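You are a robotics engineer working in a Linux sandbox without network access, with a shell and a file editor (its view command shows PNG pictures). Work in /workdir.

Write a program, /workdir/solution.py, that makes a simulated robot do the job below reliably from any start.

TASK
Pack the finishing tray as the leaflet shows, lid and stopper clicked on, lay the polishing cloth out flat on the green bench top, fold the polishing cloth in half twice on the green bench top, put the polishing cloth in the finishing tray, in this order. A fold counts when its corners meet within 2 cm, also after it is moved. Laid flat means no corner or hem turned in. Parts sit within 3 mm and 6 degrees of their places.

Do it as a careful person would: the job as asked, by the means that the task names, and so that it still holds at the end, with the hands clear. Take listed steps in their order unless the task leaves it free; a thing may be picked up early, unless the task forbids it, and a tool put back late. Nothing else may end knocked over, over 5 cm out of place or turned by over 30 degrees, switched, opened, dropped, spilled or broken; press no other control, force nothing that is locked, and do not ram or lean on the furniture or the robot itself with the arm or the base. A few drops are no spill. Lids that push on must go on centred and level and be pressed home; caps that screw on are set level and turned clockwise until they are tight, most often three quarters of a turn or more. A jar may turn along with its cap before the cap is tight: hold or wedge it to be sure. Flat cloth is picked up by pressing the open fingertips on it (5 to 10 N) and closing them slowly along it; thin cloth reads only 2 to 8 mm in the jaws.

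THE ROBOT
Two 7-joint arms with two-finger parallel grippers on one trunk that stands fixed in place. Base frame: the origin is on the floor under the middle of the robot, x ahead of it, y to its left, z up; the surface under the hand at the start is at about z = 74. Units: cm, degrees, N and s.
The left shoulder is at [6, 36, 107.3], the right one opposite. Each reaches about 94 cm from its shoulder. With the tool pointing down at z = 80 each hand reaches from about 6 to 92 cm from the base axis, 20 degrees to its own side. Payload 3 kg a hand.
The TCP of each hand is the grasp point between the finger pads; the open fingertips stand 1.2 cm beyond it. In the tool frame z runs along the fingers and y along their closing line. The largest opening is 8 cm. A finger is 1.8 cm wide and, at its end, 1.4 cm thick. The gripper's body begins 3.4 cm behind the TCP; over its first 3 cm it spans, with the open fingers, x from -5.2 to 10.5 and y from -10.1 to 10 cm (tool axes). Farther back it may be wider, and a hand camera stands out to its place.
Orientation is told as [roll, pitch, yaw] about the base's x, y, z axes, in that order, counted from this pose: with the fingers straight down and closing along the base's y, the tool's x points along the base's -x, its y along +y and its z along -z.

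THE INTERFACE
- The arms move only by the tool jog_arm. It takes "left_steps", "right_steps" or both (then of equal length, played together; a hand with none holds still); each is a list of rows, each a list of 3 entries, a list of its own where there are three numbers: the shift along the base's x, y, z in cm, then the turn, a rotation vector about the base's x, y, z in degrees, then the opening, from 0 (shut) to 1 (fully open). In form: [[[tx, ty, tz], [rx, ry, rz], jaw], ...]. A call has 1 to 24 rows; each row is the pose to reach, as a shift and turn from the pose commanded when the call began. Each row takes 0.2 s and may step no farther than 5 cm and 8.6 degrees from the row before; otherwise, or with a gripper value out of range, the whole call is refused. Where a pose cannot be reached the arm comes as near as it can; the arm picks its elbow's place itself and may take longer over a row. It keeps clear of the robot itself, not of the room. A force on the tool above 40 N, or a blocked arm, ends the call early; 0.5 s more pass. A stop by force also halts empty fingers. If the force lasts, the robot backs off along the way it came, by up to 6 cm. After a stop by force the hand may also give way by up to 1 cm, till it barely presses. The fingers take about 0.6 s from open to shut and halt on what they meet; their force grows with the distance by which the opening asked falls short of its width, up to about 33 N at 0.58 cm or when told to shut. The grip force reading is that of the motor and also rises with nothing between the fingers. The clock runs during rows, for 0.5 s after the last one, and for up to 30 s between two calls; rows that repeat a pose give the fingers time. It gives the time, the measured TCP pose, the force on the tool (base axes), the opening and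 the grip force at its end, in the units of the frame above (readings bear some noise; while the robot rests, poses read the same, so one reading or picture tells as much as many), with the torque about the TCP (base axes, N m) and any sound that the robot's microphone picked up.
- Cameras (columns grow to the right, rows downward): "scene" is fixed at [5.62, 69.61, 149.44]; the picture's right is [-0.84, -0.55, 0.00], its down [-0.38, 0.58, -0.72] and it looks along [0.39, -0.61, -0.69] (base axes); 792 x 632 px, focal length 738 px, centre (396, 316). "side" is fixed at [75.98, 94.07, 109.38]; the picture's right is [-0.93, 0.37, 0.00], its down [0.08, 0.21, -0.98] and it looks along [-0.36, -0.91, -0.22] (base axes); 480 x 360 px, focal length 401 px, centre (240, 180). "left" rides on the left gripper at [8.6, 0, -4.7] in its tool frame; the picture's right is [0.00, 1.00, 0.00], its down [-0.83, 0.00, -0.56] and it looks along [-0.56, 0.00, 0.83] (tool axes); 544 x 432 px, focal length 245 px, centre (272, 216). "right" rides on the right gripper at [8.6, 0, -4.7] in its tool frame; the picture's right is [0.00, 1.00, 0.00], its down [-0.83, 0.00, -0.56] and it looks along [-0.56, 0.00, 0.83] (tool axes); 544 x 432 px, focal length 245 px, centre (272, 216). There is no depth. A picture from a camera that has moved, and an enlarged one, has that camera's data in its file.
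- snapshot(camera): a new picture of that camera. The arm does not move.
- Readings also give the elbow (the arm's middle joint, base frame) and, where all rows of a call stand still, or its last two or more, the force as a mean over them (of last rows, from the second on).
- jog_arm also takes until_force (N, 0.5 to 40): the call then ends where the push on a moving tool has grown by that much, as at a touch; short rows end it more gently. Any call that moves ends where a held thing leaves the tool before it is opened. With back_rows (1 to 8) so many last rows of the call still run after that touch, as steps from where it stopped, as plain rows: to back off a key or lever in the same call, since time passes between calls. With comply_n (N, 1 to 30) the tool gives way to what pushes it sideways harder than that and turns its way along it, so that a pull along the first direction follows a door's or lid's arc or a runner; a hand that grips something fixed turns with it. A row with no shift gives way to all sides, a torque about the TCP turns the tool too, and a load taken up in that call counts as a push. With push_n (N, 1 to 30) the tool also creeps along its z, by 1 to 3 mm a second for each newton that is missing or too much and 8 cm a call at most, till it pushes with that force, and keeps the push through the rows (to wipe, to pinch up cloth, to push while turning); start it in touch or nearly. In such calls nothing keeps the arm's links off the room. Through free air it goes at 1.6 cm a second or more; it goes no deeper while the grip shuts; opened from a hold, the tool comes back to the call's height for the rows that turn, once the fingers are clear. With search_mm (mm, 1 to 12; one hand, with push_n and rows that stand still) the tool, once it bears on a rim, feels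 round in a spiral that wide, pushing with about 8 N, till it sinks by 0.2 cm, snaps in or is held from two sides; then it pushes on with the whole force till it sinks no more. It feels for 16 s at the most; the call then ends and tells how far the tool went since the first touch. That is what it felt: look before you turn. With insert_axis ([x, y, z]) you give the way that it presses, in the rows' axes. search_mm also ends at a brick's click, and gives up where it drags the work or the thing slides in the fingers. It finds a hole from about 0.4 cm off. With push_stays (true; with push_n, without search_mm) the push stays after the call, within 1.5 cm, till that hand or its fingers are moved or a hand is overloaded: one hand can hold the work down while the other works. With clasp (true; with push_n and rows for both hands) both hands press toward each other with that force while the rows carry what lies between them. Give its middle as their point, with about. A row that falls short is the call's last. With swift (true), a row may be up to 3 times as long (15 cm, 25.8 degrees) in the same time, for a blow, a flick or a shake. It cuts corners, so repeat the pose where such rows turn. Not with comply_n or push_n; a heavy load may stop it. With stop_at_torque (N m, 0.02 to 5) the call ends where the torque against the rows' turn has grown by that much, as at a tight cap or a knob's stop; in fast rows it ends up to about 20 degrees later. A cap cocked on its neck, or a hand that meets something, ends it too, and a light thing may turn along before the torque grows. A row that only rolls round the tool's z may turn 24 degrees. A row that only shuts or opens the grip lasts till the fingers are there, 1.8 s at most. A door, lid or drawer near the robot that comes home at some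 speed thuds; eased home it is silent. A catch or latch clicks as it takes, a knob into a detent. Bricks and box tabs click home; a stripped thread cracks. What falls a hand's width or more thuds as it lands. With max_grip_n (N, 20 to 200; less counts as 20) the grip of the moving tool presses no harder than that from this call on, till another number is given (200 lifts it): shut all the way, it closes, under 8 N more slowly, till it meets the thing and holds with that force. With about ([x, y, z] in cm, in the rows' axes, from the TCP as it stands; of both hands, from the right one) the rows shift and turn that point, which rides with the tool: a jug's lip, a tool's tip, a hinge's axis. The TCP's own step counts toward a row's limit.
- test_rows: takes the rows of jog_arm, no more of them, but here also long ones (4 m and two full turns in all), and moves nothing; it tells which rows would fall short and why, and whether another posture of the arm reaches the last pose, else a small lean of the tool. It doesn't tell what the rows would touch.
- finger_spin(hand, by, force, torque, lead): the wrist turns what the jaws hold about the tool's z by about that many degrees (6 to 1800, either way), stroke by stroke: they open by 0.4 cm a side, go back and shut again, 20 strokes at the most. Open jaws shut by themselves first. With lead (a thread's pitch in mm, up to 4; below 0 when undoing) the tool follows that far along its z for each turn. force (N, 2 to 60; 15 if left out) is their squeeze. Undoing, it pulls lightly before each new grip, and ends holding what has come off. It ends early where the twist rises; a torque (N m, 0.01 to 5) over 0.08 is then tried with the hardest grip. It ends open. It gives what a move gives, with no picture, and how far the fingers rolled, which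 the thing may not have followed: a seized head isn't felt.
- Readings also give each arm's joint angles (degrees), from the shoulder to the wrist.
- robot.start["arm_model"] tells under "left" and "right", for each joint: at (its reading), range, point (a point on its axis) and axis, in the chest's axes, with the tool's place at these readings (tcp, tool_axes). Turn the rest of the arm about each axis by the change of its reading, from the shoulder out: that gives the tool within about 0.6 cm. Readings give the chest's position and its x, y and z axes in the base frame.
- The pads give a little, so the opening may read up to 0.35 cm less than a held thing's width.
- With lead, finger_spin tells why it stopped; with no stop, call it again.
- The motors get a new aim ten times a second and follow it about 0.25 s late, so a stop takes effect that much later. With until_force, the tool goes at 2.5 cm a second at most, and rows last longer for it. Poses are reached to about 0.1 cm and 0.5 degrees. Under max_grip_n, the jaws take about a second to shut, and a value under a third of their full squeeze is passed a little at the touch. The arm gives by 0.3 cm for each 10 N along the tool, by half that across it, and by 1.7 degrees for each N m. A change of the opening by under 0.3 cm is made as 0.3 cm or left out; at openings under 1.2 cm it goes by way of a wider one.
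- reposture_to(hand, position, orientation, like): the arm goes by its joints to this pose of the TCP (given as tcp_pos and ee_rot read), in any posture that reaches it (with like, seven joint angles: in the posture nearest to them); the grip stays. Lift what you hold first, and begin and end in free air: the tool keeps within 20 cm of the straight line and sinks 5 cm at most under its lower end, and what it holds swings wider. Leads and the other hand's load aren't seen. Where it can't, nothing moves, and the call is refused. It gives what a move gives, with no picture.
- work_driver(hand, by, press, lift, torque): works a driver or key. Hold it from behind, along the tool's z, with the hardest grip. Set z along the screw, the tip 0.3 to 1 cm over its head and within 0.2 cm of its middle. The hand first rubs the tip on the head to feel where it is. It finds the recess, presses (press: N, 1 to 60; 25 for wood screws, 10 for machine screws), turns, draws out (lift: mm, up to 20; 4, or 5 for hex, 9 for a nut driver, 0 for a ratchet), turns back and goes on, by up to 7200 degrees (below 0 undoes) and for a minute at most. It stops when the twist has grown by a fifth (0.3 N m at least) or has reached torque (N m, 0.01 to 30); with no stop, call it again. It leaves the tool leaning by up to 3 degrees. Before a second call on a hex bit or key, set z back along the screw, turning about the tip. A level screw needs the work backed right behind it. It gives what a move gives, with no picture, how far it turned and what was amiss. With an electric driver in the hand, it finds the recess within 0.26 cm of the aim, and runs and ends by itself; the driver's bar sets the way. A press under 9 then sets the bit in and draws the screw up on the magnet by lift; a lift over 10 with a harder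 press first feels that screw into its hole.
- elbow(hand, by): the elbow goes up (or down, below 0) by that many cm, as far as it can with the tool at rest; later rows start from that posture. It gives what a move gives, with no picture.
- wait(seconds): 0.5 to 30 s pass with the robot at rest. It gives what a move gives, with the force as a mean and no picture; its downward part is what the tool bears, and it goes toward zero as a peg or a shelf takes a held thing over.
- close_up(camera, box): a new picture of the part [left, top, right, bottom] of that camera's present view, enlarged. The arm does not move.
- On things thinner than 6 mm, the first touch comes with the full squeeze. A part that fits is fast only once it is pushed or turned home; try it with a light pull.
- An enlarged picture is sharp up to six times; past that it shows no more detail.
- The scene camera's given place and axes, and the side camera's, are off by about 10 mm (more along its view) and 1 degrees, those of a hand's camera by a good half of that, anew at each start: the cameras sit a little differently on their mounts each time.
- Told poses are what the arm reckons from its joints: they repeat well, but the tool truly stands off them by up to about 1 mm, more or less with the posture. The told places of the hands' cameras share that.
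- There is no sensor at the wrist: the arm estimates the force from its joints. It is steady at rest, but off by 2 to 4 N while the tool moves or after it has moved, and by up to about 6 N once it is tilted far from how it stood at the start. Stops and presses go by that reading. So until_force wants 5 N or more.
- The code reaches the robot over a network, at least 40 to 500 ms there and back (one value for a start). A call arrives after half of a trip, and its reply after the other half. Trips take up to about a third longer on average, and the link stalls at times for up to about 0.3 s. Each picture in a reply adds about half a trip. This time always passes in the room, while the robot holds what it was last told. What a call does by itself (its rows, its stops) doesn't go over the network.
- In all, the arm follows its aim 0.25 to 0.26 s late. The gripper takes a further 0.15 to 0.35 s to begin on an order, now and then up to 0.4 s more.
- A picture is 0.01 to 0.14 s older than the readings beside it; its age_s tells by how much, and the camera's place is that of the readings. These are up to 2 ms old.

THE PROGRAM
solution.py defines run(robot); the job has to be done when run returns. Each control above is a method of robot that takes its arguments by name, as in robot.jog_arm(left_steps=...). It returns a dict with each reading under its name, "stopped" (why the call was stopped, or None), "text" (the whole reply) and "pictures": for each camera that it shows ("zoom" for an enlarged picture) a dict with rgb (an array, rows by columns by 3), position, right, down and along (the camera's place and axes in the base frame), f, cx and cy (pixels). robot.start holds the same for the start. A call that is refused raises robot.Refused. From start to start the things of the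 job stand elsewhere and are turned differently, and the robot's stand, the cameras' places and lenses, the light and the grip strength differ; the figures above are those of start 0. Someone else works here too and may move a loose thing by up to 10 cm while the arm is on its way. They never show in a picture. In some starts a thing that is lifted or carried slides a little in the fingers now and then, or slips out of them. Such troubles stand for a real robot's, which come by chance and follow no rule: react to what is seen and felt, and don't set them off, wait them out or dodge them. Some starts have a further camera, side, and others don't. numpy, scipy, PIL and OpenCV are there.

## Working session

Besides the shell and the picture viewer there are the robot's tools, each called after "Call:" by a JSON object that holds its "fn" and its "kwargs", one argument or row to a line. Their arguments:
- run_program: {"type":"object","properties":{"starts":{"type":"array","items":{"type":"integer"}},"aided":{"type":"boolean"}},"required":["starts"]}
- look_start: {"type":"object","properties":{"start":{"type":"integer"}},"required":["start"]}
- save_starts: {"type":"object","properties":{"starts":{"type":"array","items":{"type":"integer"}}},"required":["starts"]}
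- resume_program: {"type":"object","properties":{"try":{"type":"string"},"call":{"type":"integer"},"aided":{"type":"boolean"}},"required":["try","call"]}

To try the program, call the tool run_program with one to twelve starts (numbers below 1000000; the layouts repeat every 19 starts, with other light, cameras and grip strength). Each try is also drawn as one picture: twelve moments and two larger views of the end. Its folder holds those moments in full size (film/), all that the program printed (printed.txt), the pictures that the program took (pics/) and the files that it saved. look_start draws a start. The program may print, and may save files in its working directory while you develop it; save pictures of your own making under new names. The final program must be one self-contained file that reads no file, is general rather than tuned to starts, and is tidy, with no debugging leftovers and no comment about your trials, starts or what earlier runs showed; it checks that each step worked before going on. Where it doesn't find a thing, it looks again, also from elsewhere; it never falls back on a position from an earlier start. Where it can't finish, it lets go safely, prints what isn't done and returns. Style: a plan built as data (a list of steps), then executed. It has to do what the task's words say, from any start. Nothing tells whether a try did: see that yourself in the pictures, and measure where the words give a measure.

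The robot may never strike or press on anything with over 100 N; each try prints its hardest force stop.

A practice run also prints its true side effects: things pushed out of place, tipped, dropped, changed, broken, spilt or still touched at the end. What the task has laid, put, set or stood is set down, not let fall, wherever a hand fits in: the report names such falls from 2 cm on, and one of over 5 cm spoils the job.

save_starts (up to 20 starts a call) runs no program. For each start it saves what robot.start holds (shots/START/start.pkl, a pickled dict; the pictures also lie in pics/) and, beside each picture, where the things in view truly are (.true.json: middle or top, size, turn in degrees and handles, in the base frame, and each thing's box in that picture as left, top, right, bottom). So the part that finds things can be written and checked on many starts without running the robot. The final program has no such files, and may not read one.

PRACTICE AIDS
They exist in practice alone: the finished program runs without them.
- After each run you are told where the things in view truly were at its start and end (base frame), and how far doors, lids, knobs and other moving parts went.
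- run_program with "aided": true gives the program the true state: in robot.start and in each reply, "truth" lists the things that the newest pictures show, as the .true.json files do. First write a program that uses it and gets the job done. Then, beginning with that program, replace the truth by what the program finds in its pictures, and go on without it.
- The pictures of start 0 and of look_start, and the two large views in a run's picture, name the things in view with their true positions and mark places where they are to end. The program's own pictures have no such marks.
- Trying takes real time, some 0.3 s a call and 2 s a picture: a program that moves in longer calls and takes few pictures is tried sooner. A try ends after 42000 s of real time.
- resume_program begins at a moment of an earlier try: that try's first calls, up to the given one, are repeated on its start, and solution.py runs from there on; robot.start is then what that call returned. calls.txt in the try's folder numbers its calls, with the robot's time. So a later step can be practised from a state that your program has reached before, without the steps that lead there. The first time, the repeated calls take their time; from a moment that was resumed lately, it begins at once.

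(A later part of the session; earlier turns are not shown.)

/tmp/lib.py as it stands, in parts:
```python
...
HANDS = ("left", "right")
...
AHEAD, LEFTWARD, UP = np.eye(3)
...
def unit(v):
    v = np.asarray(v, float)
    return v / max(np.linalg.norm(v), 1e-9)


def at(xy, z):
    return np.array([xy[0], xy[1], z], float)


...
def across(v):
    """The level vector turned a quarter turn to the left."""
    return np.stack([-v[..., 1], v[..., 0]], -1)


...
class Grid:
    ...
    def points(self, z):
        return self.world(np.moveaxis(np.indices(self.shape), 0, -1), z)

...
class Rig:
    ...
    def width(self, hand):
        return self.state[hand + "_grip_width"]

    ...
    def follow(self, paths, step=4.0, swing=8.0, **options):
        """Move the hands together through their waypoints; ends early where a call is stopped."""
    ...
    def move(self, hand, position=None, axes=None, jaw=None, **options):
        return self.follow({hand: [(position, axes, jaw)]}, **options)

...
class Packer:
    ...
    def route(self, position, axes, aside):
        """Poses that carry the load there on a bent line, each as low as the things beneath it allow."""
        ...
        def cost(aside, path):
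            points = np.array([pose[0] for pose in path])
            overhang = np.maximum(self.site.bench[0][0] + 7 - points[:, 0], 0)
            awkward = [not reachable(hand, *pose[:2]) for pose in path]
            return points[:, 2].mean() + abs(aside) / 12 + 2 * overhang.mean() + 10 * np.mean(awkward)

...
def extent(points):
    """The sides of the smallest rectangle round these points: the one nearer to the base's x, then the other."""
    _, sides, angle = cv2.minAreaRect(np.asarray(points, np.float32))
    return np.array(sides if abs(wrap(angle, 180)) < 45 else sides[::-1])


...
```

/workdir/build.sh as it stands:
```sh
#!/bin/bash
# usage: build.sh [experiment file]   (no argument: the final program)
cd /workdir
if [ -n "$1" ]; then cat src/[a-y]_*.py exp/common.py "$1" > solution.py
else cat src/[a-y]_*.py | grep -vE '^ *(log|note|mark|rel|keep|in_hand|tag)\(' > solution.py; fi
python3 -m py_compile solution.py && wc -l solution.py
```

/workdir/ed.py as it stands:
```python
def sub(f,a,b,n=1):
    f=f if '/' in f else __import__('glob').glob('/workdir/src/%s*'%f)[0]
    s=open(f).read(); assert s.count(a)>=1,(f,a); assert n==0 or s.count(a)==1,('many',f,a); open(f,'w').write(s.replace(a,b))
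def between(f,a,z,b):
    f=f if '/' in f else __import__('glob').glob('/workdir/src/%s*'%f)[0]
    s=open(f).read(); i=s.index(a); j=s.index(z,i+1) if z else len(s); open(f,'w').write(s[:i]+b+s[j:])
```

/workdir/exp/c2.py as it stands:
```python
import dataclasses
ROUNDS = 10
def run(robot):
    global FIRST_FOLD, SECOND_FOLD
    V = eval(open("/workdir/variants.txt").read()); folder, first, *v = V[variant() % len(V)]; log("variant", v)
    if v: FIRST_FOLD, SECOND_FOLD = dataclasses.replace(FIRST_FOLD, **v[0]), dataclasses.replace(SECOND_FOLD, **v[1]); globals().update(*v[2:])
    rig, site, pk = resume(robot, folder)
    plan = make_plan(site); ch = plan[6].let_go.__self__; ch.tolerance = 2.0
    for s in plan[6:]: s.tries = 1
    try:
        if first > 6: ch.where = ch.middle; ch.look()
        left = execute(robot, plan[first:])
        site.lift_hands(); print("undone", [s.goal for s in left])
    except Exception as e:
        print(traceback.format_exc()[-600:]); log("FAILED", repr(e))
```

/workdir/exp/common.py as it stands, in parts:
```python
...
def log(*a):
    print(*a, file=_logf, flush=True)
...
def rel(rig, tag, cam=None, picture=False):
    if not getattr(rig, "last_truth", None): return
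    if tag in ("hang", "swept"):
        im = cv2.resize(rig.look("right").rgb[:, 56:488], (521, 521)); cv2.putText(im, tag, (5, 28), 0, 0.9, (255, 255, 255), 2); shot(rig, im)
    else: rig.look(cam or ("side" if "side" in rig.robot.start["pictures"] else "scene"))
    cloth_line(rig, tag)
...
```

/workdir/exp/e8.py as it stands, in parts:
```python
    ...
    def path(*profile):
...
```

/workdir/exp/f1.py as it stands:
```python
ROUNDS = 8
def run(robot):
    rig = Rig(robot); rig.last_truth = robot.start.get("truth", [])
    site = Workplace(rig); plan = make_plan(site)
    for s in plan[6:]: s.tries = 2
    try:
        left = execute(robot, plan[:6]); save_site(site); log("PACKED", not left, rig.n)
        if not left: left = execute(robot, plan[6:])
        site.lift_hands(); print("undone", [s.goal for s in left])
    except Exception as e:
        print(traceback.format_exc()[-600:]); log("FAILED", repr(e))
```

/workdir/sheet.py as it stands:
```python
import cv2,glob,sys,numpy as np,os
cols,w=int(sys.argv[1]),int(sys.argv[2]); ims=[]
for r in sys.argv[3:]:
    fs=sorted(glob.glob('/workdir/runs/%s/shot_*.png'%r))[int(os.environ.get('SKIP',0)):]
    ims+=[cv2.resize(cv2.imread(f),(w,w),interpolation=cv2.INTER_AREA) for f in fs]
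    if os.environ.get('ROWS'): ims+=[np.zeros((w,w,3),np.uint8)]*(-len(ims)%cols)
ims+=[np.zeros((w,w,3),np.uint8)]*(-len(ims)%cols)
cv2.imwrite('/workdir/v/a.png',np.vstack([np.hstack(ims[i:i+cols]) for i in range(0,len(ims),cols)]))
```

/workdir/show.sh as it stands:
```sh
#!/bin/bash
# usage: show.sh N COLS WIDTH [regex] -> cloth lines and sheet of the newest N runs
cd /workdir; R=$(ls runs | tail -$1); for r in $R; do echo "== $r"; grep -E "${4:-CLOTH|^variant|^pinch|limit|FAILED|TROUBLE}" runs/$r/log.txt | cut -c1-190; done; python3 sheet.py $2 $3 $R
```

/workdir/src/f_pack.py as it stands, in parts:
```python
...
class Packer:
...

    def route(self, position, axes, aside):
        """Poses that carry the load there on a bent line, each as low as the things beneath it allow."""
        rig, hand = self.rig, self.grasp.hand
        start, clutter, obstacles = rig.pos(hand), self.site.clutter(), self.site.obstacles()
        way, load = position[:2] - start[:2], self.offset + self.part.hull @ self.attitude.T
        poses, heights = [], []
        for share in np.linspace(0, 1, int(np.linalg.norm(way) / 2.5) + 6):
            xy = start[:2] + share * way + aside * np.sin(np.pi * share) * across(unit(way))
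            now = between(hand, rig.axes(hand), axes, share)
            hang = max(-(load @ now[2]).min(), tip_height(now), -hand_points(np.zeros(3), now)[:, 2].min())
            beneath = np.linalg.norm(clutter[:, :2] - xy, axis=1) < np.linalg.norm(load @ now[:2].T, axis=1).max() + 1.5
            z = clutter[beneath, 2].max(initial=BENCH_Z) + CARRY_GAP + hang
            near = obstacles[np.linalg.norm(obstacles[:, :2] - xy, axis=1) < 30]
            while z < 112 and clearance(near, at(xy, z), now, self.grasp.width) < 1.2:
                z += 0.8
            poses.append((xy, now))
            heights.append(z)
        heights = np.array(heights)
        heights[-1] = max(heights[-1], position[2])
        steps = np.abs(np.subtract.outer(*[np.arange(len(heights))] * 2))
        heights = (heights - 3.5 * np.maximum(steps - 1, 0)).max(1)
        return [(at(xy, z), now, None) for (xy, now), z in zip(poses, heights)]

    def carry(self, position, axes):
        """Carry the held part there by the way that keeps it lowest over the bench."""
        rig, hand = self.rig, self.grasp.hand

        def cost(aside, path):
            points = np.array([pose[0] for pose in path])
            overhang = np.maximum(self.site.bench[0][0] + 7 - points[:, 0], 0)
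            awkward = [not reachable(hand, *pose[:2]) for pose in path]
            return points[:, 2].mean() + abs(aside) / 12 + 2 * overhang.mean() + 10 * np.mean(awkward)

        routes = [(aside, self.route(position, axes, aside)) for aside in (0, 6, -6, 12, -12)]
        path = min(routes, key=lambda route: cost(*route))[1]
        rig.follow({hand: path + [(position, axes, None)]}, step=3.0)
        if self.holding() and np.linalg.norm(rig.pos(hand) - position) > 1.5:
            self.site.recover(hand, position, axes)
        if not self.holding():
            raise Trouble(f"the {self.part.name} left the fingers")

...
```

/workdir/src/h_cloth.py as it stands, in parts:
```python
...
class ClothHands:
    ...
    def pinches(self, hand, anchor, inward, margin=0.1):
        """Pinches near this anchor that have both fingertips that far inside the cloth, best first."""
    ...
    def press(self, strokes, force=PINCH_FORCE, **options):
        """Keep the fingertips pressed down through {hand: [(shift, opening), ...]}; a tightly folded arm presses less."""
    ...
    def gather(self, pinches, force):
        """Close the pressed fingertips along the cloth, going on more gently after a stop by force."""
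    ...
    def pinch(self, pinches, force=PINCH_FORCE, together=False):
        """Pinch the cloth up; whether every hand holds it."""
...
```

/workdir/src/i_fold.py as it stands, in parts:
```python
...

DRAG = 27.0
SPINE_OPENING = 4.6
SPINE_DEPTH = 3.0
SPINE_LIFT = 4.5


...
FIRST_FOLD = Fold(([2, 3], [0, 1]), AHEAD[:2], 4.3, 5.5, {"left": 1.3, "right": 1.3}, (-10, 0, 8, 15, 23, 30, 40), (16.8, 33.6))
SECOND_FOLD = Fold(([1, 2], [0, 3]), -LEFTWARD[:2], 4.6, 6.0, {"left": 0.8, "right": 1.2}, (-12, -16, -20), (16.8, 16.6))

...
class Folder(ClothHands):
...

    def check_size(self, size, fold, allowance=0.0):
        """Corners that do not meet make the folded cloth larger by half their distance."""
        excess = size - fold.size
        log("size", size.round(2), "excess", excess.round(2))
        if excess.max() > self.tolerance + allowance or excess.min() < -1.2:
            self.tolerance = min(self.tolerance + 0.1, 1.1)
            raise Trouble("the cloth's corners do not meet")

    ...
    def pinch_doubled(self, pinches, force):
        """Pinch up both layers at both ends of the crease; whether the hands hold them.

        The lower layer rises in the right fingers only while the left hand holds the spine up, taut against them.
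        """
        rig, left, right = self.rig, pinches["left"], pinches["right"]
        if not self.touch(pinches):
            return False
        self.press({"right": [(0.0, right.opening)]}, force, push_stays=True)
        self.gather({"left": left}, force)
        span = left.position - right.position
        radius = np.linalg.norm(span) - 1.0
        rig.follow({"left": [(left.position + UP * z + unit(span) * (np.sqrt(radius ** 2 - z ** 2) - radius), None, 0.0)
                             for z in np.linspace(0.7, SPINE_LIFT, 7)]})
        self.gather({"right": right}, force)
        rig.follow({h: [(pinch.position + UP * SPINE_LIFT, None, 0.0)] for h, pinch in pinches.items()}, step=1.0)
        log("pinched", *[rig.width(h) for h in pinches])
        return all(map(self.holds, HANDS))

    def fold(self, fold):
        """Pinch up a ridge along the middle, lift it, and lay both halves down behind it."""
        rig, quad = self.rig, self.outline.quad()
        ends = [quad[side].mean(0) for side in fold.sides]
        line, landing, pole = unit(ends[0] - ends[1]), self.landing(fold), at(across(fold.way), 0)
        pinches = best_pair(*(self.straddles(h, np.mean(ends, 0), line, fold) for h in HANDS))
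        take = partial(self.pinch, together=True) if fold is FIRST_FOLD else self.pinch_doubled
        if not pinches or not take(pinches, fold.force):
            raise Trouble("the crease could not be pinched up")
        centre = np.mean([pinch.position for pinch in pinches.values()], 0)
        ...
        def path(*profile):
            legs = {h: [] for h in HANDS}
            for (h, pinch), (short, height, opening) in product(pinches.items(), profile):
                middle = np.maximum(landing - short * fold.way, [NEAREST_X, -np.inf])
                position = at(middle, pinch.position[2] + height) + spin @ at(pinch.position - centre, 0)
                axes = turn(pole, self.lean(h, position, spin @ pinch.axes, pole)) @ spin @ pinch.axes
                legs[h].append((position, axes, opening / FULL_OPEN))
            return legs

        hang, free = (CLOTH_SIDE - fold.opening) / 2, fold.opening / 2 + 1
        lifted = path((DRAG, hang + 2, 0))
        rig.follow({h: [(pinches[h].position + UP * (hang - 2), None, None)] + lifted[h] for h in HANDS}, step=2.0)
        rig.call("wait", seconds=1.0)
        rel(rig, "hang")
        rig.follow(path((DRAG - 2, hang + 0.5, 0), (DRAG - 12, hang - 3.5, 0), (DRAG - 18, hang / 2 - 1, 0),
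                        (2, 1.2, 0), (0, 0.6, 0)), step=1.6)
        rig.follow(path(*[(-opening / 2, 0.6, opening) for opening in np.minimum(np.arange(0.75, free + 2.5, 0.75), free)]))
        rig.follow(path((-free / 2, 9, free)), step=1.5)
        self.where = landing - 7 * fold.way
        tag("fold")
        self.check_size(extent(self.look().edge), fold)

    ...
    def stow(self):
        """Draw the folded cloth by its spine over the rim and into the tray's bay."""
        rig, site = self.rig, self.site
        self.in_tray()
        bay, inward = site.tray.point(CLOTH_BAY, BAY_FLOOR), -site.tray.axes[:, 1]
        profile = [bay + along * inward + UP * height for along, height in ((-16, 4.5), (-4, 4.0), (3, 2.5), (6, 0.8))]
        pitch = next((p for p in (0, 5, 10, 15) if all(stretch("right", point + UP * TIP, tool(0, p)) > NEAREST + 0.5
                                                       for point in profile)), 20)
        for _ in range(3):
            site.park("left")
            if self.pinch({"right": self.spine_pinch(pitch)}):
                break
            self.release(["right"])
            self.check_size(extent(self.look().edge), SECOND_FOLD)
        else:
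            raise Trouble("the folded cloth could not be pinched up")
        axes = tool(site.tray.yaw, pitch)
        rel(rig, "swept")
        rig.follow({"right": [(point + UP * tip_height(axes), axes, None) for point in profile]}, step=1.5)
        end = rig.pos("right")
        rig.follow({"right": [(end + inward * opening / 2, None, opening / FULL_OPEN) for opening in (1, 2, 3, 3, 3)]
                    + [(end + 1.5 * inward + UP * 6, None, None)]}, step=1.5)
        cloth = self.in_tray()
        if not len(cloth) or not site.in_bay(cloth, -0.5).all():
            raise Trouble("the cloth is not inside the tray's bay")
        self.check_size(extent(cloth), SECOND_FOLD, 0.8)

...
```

View /workdir/v/a.png

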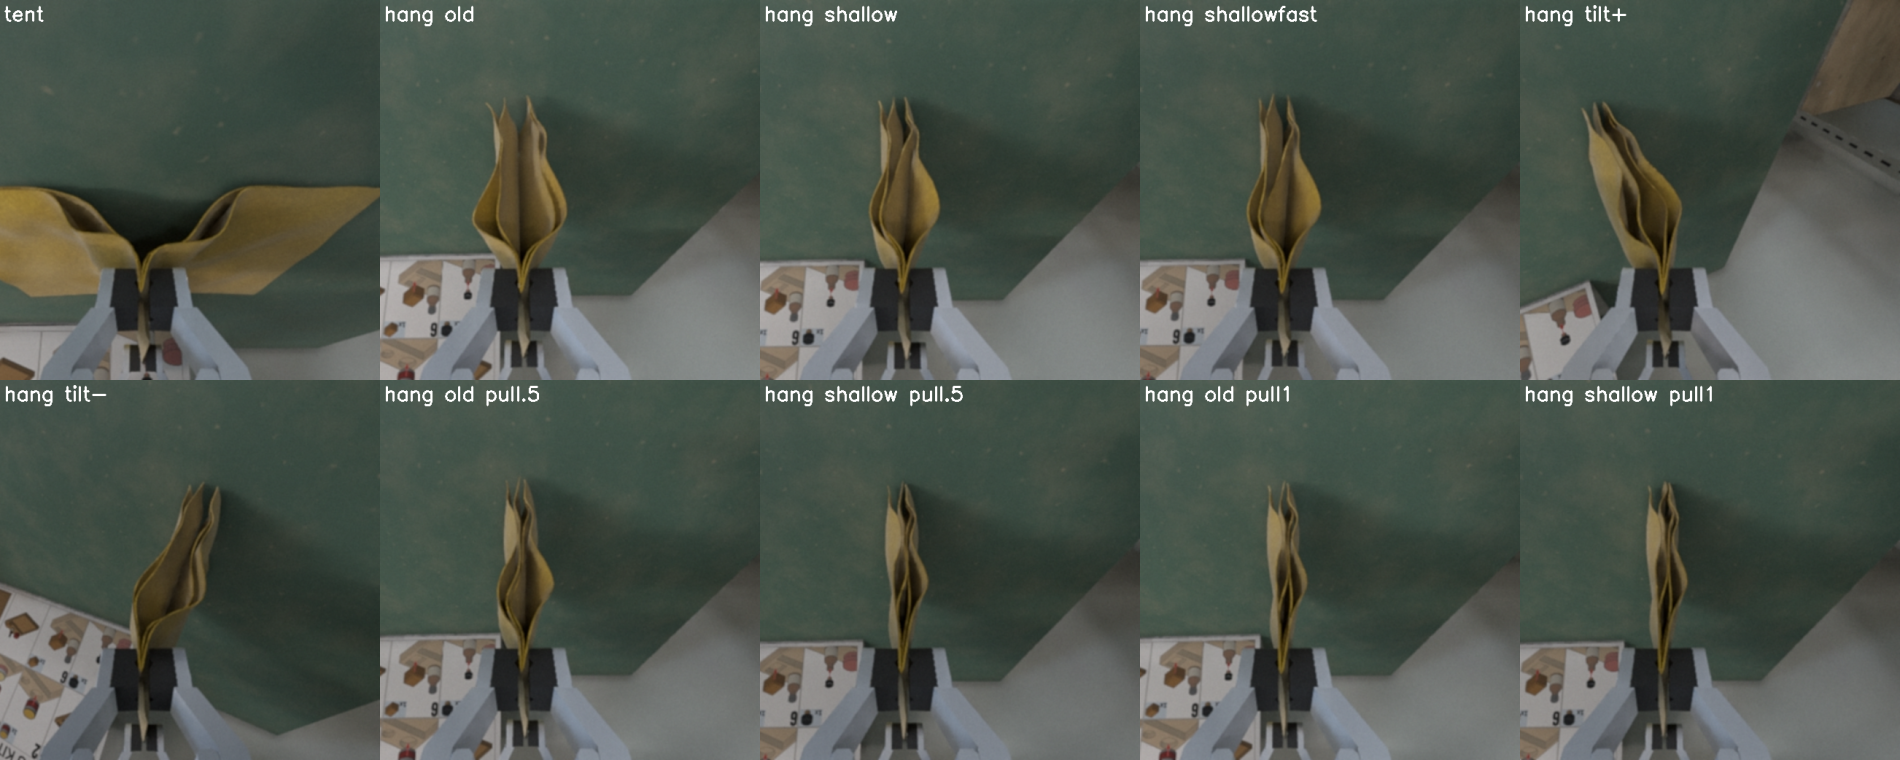

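```bash
cd /workdir && grep -B2 "hang.*pull" runs/129_start4/log.txt | grep wait | cut -c1-200; cat > /tmp/e.py <<'EOF'
from ed import *
between('i_','''        self.press({"right": [(0.0, right.opening)]}, force, push_stays=True)''','    def fold(self, fold):','''        self.press({"right": [(0.0, right.opening)]}, force, push_stays=True)
        self.gather({"left": left}, force)
        span = left.position - right.position
        radius = np.linalg.norm(span) - 1.0
        for low, high in zip(SPINE_LIFTS, SPINE_LIFTS[1:]):
            if low:
                rig.move("right", right.position + UP * 0.1, step=0.3)
                self.press({"right": [(0.0, width) for width in np.linspace(0, right.opening, 14)]}, force, push_stays=True)
            rig.follow({"left": [(left.position + UP * z + unit(span) * (np.sqrt(radius ** 2 - z ** 2) - radius), None, 0.0)
                                 for z in np.linspace(low, high, 8)]})
            self.gather({"right": right}, force)
            rig.follow({"right": [(right.position + UP * 1.0, None, 0.0)] * 2})
            log("pinched", *[rig.width(h) for h in pinches])
            rel(rig, "swept")
            if FOUR_LAYERS[0] < rig.width("right") < FOUR_LAYERS[1]:
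                break
        rig.follow({h: [(pinch.position + UP * high, None, None)] for h, pinch in pinches.items()}, step=1.0)
        return all(map(self.holds, HANDS))

''')
sub('i_','SPINE_LIFT = 4.5\n','SPINE_LIFTS = (0.0, 4.5, 6.5, 8.0)\nFOUR_LAYERS = (0.265, 0.9)\n')
sub('i_','{"left": 0.8, "right": 1.2}','{"left": 1.1, "right": 1.2}')
sub('i_','''                position = at(middle, pinch.position[2] + height) + spin @ at(pinch.position - centre, 0)
''','''                arm = spin @ at(pinch.position - centre, 0)
                position = at(middle, pinch.position[2] + height) + arm + TAUT * unit(arm)
''')
sub('i_','DRAG = 27.0\n','DRAG = 29.0\nTAUT = 0.4\n')
between('i_','''        rig.follow(path((DRAG - 2, hang + 0.5, 0)''','''        rig.follow(path(*[(-opening''','''        rig.follow(path((DRAG - 1, hang + 0.8, 0), (12, hang - 2.2, 0), (7, hang - 5.5, 0), (1.5, 1.5, 0), (0, 0.6, 0)), step=1.6)
''')
sub('i_','self.check_size(extent(cloth), SECOND_FOLD, 0.8)','self.check_size(extent(cloth), SECOND_FOLD)')
sub('i_','def check_size(self, size, fold, allowance=0.0):','def check_size(self, size, fold):')
sub('i_','self.tolerance + allowance or','self.tolerance or')
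EOF
PYTHONPATH=. python3 /tmp/e.py && ./build.sh exp/c2.py && echo 0 > variant.txt && cat > variants.txt <<'EOF'
[("095_start4",8,{},dict(insets=dict(left=0.5,right=0.8)),dict(SPINE_DEPTH=2.3)),("095_start4",8,{},dict(insets=dict(left=1.6,right=1.9)),dict(SPINE_DEPTH=2.3)),("095_start4",8,{},dict(insets=dict(left=1.2,right=2.4)),dict(SPINE_DEPTH=2.3)),("095_start4",8,{},dict(insets=dict(left=1.2,right=0.5)),dict(SPINE_DEPTH=2.3))]
EOF
```

```text
#56 wait t=748 (4s) l [55.9, 4.99, 91.71] [0, -12, -180] w0.39 F[-3.8, 0.6, 1.0] e20 r [41.0, 4.73, 91.8] [0, -12, 0] w0.42 F[3.7, 1.9, -0.4] e-21  
#62 wait t=761 (4s) l [56.01, 8.04, 90.71] [0, -12, 180] w0.39 F[-7.5, 0.1, 0.0] e20 r [40.89, 7.84, 90.76] [0, -12, 0] w0.42 F[7.5, 2.4, -0.5] e-21  
#69 wait t=775 (4s) l [56.17, 5.05, 91.75] [0, -12, 180] w0.36 F[-9.0, -0.1, 0.9] e19 r [40.59, 4.87, 91.81] [0, -12, 0] w0.42 F[9.0, 0.8, 0.0] e-21  
#75 wait t=788 (5s) l [56.29, 8.0, 90.65] [0, -12, 180] w0.36 F[-7.5, 0.8, 0.0] e20 r [40.53, 7.87, 90.67] [0, -12, 0] w0.42 F[7.7, 1.2, 0.6] e-21  
2370 solution.py
```

Call:
{"fn": "resume_program", "kwargs": {
  "try": "129_start4",
  "call": 322,
  "aided": true
}}

```text
start 4: the program ran to its end; ended at 735 s after 47 calls; force stops 0; side effects: none; picture: runs/130_start4/film.png
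truly, at the start (base frame, cm): wax tin middle [46.9, 28.8, 76.0], turned 95.0 degrees; teak oil bottle middle [62.5, 27.2, 78.1], turned 109.0 degrees; cork rubbing block middle [50.4, 2.7, 75.8], turned -119.0 degrees; wax tin lid middle [39.9, 18.5, 74.6], turned -78.0 degrees; bottle stopper middle [55.4, 25.5, 75.2], turned 103.0 degrees; polishing cloth middle [75.5, 12.7, 75.8], its own corners [[68.7, 18.2, 74.1], [64.8, 8.3, 74.3], [86.6, 14.8, 74.3], [83.4, 20.5, 74.1]], 25% lying open; green bench top top [63.5, -15.0, 74.0], turned -90.0 degrees; finishing tray top [48.5, -48.0, 74.6], turned -90.0 degrees; leaflet middle [80.6, -20.0, 87.3], turned -88.0 degrees; finishing tray middle [52.0, -48.0, 75.4], turned -90.0 degrees
truly, at the end (base frame, cm): wax tin middle [63.2, -40.5, 77.2], turned 117.0 degrees; teak oil bottle middle [63.2, -48.3, 79.3], turned 75.0 degrees; cork rubbing block middle [63.1, -55.6, 77.0], turned -90.0 degrees; wax tin lid middle [63.2, -40.5, 79.0], turned -116.0 degrees; bottle stopper middle [63.2, -48.3, 83.4], turned 73.0 degrees; polishing cloth middle [48.9, -47.1, 74.9], its own corners [[41.2, -39.0, 75.0], [41.2, -39.2, 74.7], [41.1, -39.0, 74.8], [41.0, -38.8, 74.9]], 26% lying open; green bench top top [63.5, -15.0, 74.0], turned -90.0 degrees; finishing tray top [48.5, -48.0, 74.6], turned -90.0 degrees; finishing tray middle [52.0, -48.0, 75.4], turned -90.0 degrees; water bottle middle [51.0, 82.5, 105.4], turned 0.0 degrees; leaflet middle [80.6, -20.0, 87.3], turned -88.0 degrees; double groove rail middle [61.0, -80.5, 75.1], turned 0.0 degrees; double groove rail middle [54.0, -80.5, 75.1], turned 0.0 degrees; single groove rail middle [47.0, -80.5, 75.1], turned 0.0 degrees
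undone []
```

Call:
{"fn": "resume_program", "kwargs": {
  "try": "129_start4",
  "call": 322,
  "aided": true
}}

```text
start 4: the program ran to its end; ended at 746 s after 54 calls; force stops 0; side effects: none; picture: runs/131_start4/film.png
truly, at the start (base frame, cm): wax tin middle [46.9, 28.8, 76.0], turned 95.0 degrees; teak oil bottle middle [62.5, 27.2, 78.1], turned 109.0 degrees; cork rubbing block middle [50.4, 2.7, 75.8], turned -119.0 degrees; wax tin lid middle [39.9, 18.5, 74.6], turned -78.0 degrees; bottle stopper middle [55.4, 25.5, 75.2], turned 103.0 degrees; polishing cloth middle [75.5, 12.7, 75.8], its own corners [[68.7, 18.2, 74.1], [64.8, 8.3, 74.3], [86.6, 14.8, 74.3], [83.4, 20.5, 74.1]], 25% lying open; green bench top top [63.5, -15.0, 74.0], turned -90.0 degrees; finishing tray top [48.5, -48.0, 74.6], turned -90.0 degrees; leaflet middle [80.6, -20.0, 87.3], turned -88.0 degrees; finishing tray middle [52.0, -48.0, 75.4], turned -90.0 degrees
truly, at the end (base frame, cm): wax tin middle [63.2, -40.5, 77.2], turned 117.0 degrees; teak oil bottle middle [63.2, -48.3, 79.3], turned 75.0 degrees; cork rubbing block middle [63.1, -55.6, 77.0], turned -90.0 degrees; wax tin lid middle [63.2, -40.5, 79.0], turned -116.0 degrees; bottle stopper middle [63.2, -48.3, 83.4], turned 73.0 degrees; polishing cloth middle [49.0, -47.4, 74.9], its own corners [[41.6, -39.1, 75.0], [41.6, -39.2, 74.7], [41.5, -39.0, 74.8], [41.3, -39.0, 74.9]], 25% lying open; green bench top top [63.5, -15.0, 74.0], turned -90.0 degrees; finishing tray top [48.5, -48.0, 74.6], turned -90.0 degrees; finishing tray middle [52.0, -48.0, 75.4], turned -90.0 degrees; water bottle middle [51.0, 82.5, 105.4], turned 0.0 degrees; box of wood screws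 middle [34.0, 82.5, 97.4], turned 0.0 degrees; leaflet middle [80.6, -20.0, 87.3], turned -88.0 degrees; double groove rail middle [61.0, -80.5, 75.1], turned 0.0 degrees; double groove rail middle [54.0, -80.5, 75.1], turned 0.0 degrees; single groove rail middle [47.0, -80.5, 75.1], turned 0.0 degrees
undone []
```

Call:
{"fn": "resume_program", "kwargs": {
  "try": "129_start4",
  "call": 322,
  "aided": true
}}

```text
start 4: the program ran to its end; ended at 752 s after 54 calls; force stops 0; side effects: none; picture: runs/132_start4/film.png
truly, at the start (base frame, cm): wax tin middle [46.9, 28.8, 76.0], turned 95.0 degrees; teak oil bottle middle [62.5, 27.2, 78.1], turned 109.0 degrees; cork rubbing block middle [50.4, 2.7, 75.8], turned -119.0 degrees; wax tin lid middle [39.9, 18.5, 74.6], turned -78.0 degrees; bottle stopper middle [55.4, 25.5, 75.2], turned 103.0 degrees; polishing cloth middle [75.5, 12.7, 75.8], its own corners [[68.7, 18.2, 74.1], [64.8, 8.3, 74.3], [86.6, 14.8, 74.3], [83.4, 20.5, 74.1]], 25% lying open; green bench top top [63.5, -15.0, 74.0], turned -90.0 degrees; finishing tray top [48.5, -48.0, 74.6], turned -90.0 degrees; leaflet middle [80.6, -20.0, 87.3], turned -88.0 degrees; finishing tray middle [52.0, -48.0, 75.4], turned -90.0 degrees
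truly, at the end (base frame, cm): wax tin middle [63.2, -40.5, 77.2], turned 117.0 degrees; teak oil bottle middle [63.2, -48.3, 79.3], turned 75.0 degrees; cork rubbing block middle [63.1, -55.6, 77.0], turned -90.0 degrees; wax tin lid middle [63.2, -40.5, 79.0], turned -116.0 degrees; bottle stopper middle [63.2, -48.3, 83.4], turned 73.0 degrees; polishing cloth middle [49.1, -47.6, 74.9], its own corners [[41.5, -39.5, 74.9], [41.4, -39.7, 74.7], [41.2, -39.4, 74.8], [41.3, -39.4, 74.8]], 26% lying open; green bench top top [63.5, -15.0, 74.0], turned -90.0 degrees; finishing tray top [48.5, -48.0, 74.6], turned -90.0 degrees; finishing tray middle [52.0, -48.0, 75.4], turned -90.0 degrees; wood stain tin middle [18.0, 82.5, 100.7], turned 0.0 degrees; leaflet middle [80.6, -20.0, 87.3], turned -88.0 degrees; double groove rail middle [61.0, -80.5, 75.1], turned 0.0 degrees; double groove rail middle [54.0, -80.5, 75.1], turned 0.0 degrees; single groove rail middle [47.0, -80.5, 75.1], turned 0.0 degrees
undone []
```

Call:
{"fn": "resume_program", "kwargs": {
  "try": "129_start4",
  "call": 322,
  "aided": true
}}

```text
start 4: the program ran to its end; ended at 764 s after 60 calls; force stops 0; side effects: none; picture: runs/133_start4/film.png
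truly, at the start (base frame, cm): wax tin middle [46.9, 28.8, 76.0], turned 95.0 degrees; teak oil bottle middle [62.5, 27.2, 78.1], turned 109.0 degrees; cork rubbing block middle [50.4, 2.7, 75.8], turned -119.0 degrees; wax tin lid middle [39.9, 18.5, 74.6], turned -78.0 degrees; bottle stopper middle [55.4, 25.5, 75.2], turned 103.0 degrees; polishing cloth middle [75.5, 12.7, 75.8], its own corners [[68.7, 18.2, 74.1], [64.8, 8.3, 74.3], [86.6, 14.8, 74.3], [83.4, 20.5, 74.1]], 25% lying open; green bench top top [63.5, -15.0, 74.0], turned -90.0 degrees; finishing tray top [48.5, -48.0, 74.6], turned -90.0 degrees; leaflet middle [80.6, -20.0, 87.3], turned -88.0 degrees; finishing tray middle [52.0, -48.0, 75.4], turned -90.0 degrees
truly, at the end (base frame, cm): wax tin middle [63.2, -40.5, 77.2], turned 117.0 degrees; teak oil bottle middle [63.2, -48.3, 79.3], turned 75.0 degrees; cork rubbing block middle [63.1, -55.6, 77.0], turned -90.0 degrees; wax tin lid middle [63.2, -40.5, 79.0], turned -116.0 degrees; bottle stopper middle [63.2, -48.3, 83.4], turned 73.0 degrees; polishing cloth middle [48.9, -47.4, 74.9], its own corners [[41.2, -39.3, 74.9], [41.2, -39.3, 74.7], [40.9, -39.3, 74.7], [41.1, -39.3, 74.8]], 27% lying open; green bench top top [63.5, -15.0, 74.0], turned -90.0 degrees; finishing tray top [48.5, -48.0, 74.6], turned -90.0 degrees; finishing tray middle [52.0, -48.0, 75.4], turned -90.0 degrees; water bottle middle [51.0, 82.5, 105.4], turned 0.0 degrees; leaflet middle [80.6, -20.0, 87.3], turned -88.0 degrees; double groove rail middle [61.0, -80.5, 75.1], turned 0.0 degrees; double groove rail middle [54.0, -80.5, 75.1], turned 0.0 degrees; single groove rail middle [47.0, -80.5, 75.1], turned 0.0 degrees
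undone []
```

```bash
cd /workdir && SKIP=1 ROWS=1 ./show.sh 4 8 250 'look2|^variant|^pinched|limit|FAILED|TROUBLE|CLOTH.* tray|^size'
```

```text
== 130_start4
variant [{}, {'insets': {'left': 0.5, 'right': 0.8}}, {'SPINE_DEPTH': 2.3}]
pinched 0.2 0.36
CLOTH #34 look2 fold A0.25 slack 12.3 ext [16.8 16.7] 40.5,-7.6,0.3 40.2,-9.0,0.1 40.6,-7.7,0.1 40.6,-7.4,0.1 | spread 1.6 top 2.0 open 0.26
size [16.79 16.69] excess [-0.01  0.09]
CLOTH #37 tray 40.5,-7.6,0.3 40.2,-9.0,0.1 40.6,-7.7,0.1 40.6,-7.4,0.1 | spread 1.6 top 2.0 open 0.26
pinched 0.28
CLOTH #47 tray 41.2,-39.0,1.0 41.2,-39.2,0.7 41.1,-39.0,0.8 41.0,-38.8,0.9 | spread 0.5 top 2.2 open 0.26
size [16.76 16.71] excess [-0.04  0.11]
== 131_start4
variant [{}, {'insets': {'left': 1.6, 'right': 1.9}}, {'SPINE_DEPTH': 2.3}]
pinched 0.31 0.2
pinched 0.31 0.34
CLOTH #41 look2 fold A0.24 slack 12.4 ext [16.7 16.5] 40.2,-7.8,0.3 39.9,-8.9,0.1 40.2,-7.7,0.1 40.1,-7.7,0.1 | spread 1.2 top 1.8 open 0.25
size [16.67 16.47] excess [-0.13 -0.13]
CLOTH #44 tray 40.2,-7.8,0.3 39.9,-8.9,0.1 40.2,-7.7,0.1 40.1,-7.7,0.1 | spread 1.2 top 1.8 open 0.25
pinched 0.28
CLOTH #54 tray 41.6,-39.1,1.0 41.6,-39.2,0.7 41.5,-39.0,0.8 41.3,-39.0,0.9 | spread 0.4 top 2.3 open 0.25
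size [16.77 16.7 ] excess [-0.03  0.1 ]
== 132_start4
variant [{}, {'insets': {'left': 1.2, 'right': 2.4}}, {'SPINE_DEPTH': 2.3}]
pinched 0.28 0.2
pinched 0.28 0.34
CLOTH #40 look2 fold A0.25 slack 12.2 ext [16.7 16.6] 40.4,-7.7,0.2 40.2,-8.7,0.1 40.3,-7.6,0.1 40.4,-7.5,0.1 | spread 1.2 top 1.6 open 0.27
size [16.75 16.58] excess [-0.05 -0.02]
CLOTH #43 tray 40.4,-7.7,0.2 40.2,-8.7,0.1 40.3,-7.6,0.1 40.4,-7.5,0.1 | spread 1.2 top 1.6 open 0.27
pinched 0.28
CLOTH #54 tray 41.5,-39.5,0.9 41.4,-39.7,0.7 41.2,-39.4,0.8 41.3,-39.4,0.8 | spread 0.4 top 2.2 open 0.26
size [16.76 16.8 ] excess [-0.04  0.2 ]
== 133_start4
variant [{}, {'insets': {'left': 1.2, 'right': 0.5}}, {'SPINE_DEPTH': 2.3}]
pinched 0.25 0.2
pinched 0.25 0.17
pinched 0.25 0.2
CLOTH #47 look2 fold A0.25 slack 12.4 ext [17.  16.5] 40.7,-8.3,0.2 40.5,-9.4,0.1 40.8,-8.0,0.1 40.9,-7.9,0.1 | spread 1.6 top 1.9 open 0.25
size [17.  16.5] excess [ 0.2 -0.1]
CLOTH #50 tray 40.7,-8.3,0.2 40.5,-9.4,0.1 40.8,-8.0,0.1 40.9,-7.9,0.1 | spread 1.6 top 1.9 open 0.25
pinched 0.31
CLOTH #60 tray 41.2,-39.3,0.9 41.2,-39.3,0.7 40.9,-39.3,0.7 41.1,-39.3,0.8 | spread 0.4 top 2.7 open 0.27
size [16.71 16.74] excess [-0.09  0.14]
```

View /workdir/v/a.png

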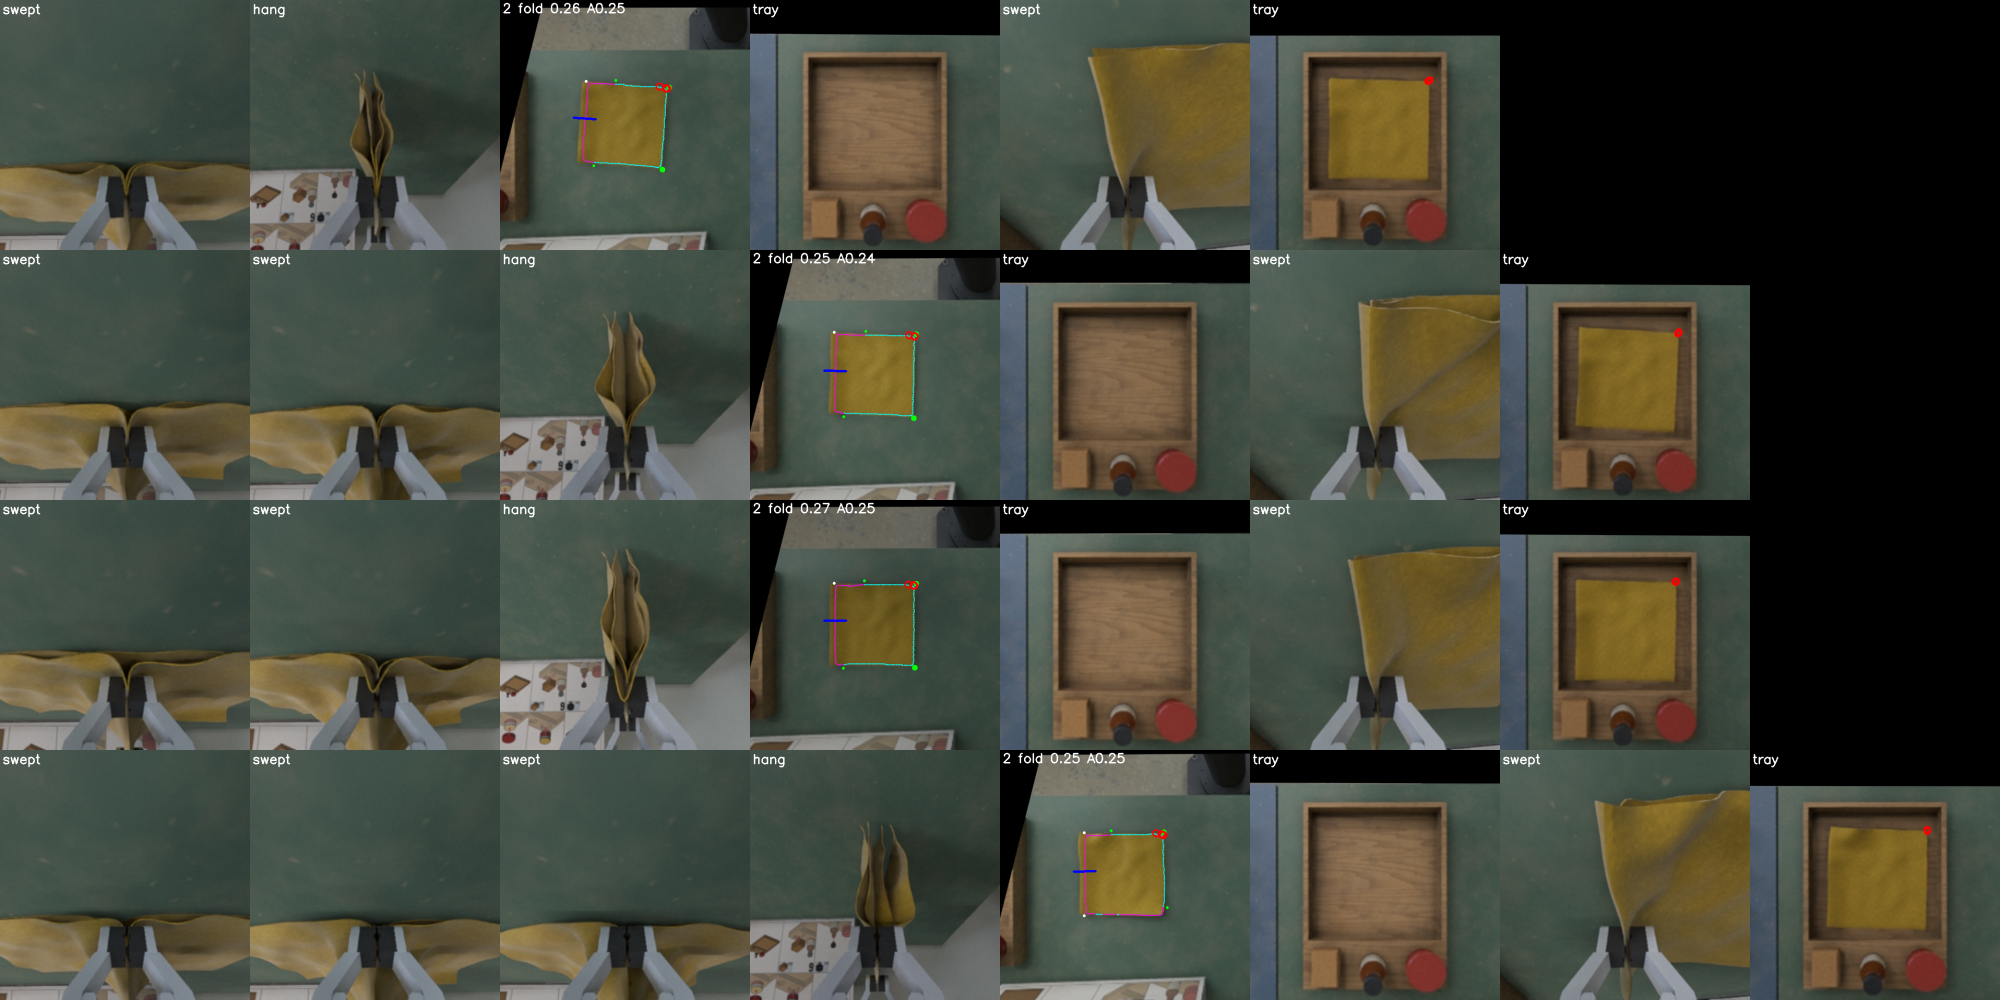

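```bash
cd /workdir && cat > /tmp/e.py <<'EOF'
from ed import *
sub('i_','SPINE_DEPTH = 3.0','SPINE_DEPTH = 2.3')
sub('i_','{"left": 1.1, "right": 1.2}','{"left": 1.1, "right": 1.3}')
sub('i_','''            rel(rig, "swept")
            if FOUR''','''            if FOUR''')
sub('f_','def route(self, position, axes, aside):','def route(self, position, axes, bends):')
sub('f_','aside * np.sin(np.pi * share) * across(unit(way))','bends @ np.sin(np.pi * share * np.array([1, 2])) * across(unit(way))')
sub('f_','def cost(aside, path):','def cost(bends, path):')
sub('f_','return points[:, 2].mean() + abs(aside) / 12 + 2 * overhang.mean() + 10 * np.mean(awkward)','return points[:, 2].sum() + np.abs(bends).sum() / 3 + 2 * overhang.sum() + 10 * np.sum(awkward)')
sub('f_','routes = [(aside, self.route(position, axes, aside)) for aside in (0, 6, -6, 12, -12)]','routes = [(bends, self.route(position, axes, bends)) for bends in product((0, 6, -6, 12, -12), (0, 5, -5))]')
EOF
PYTHONPATH=. python3 /tmp/e.py && sed -i 's/^ROUNDS = 8/ROUNDS = 14/' exp/f1.py && ./build.sh exp/f1.py
```

```text
2365 solution.py
```

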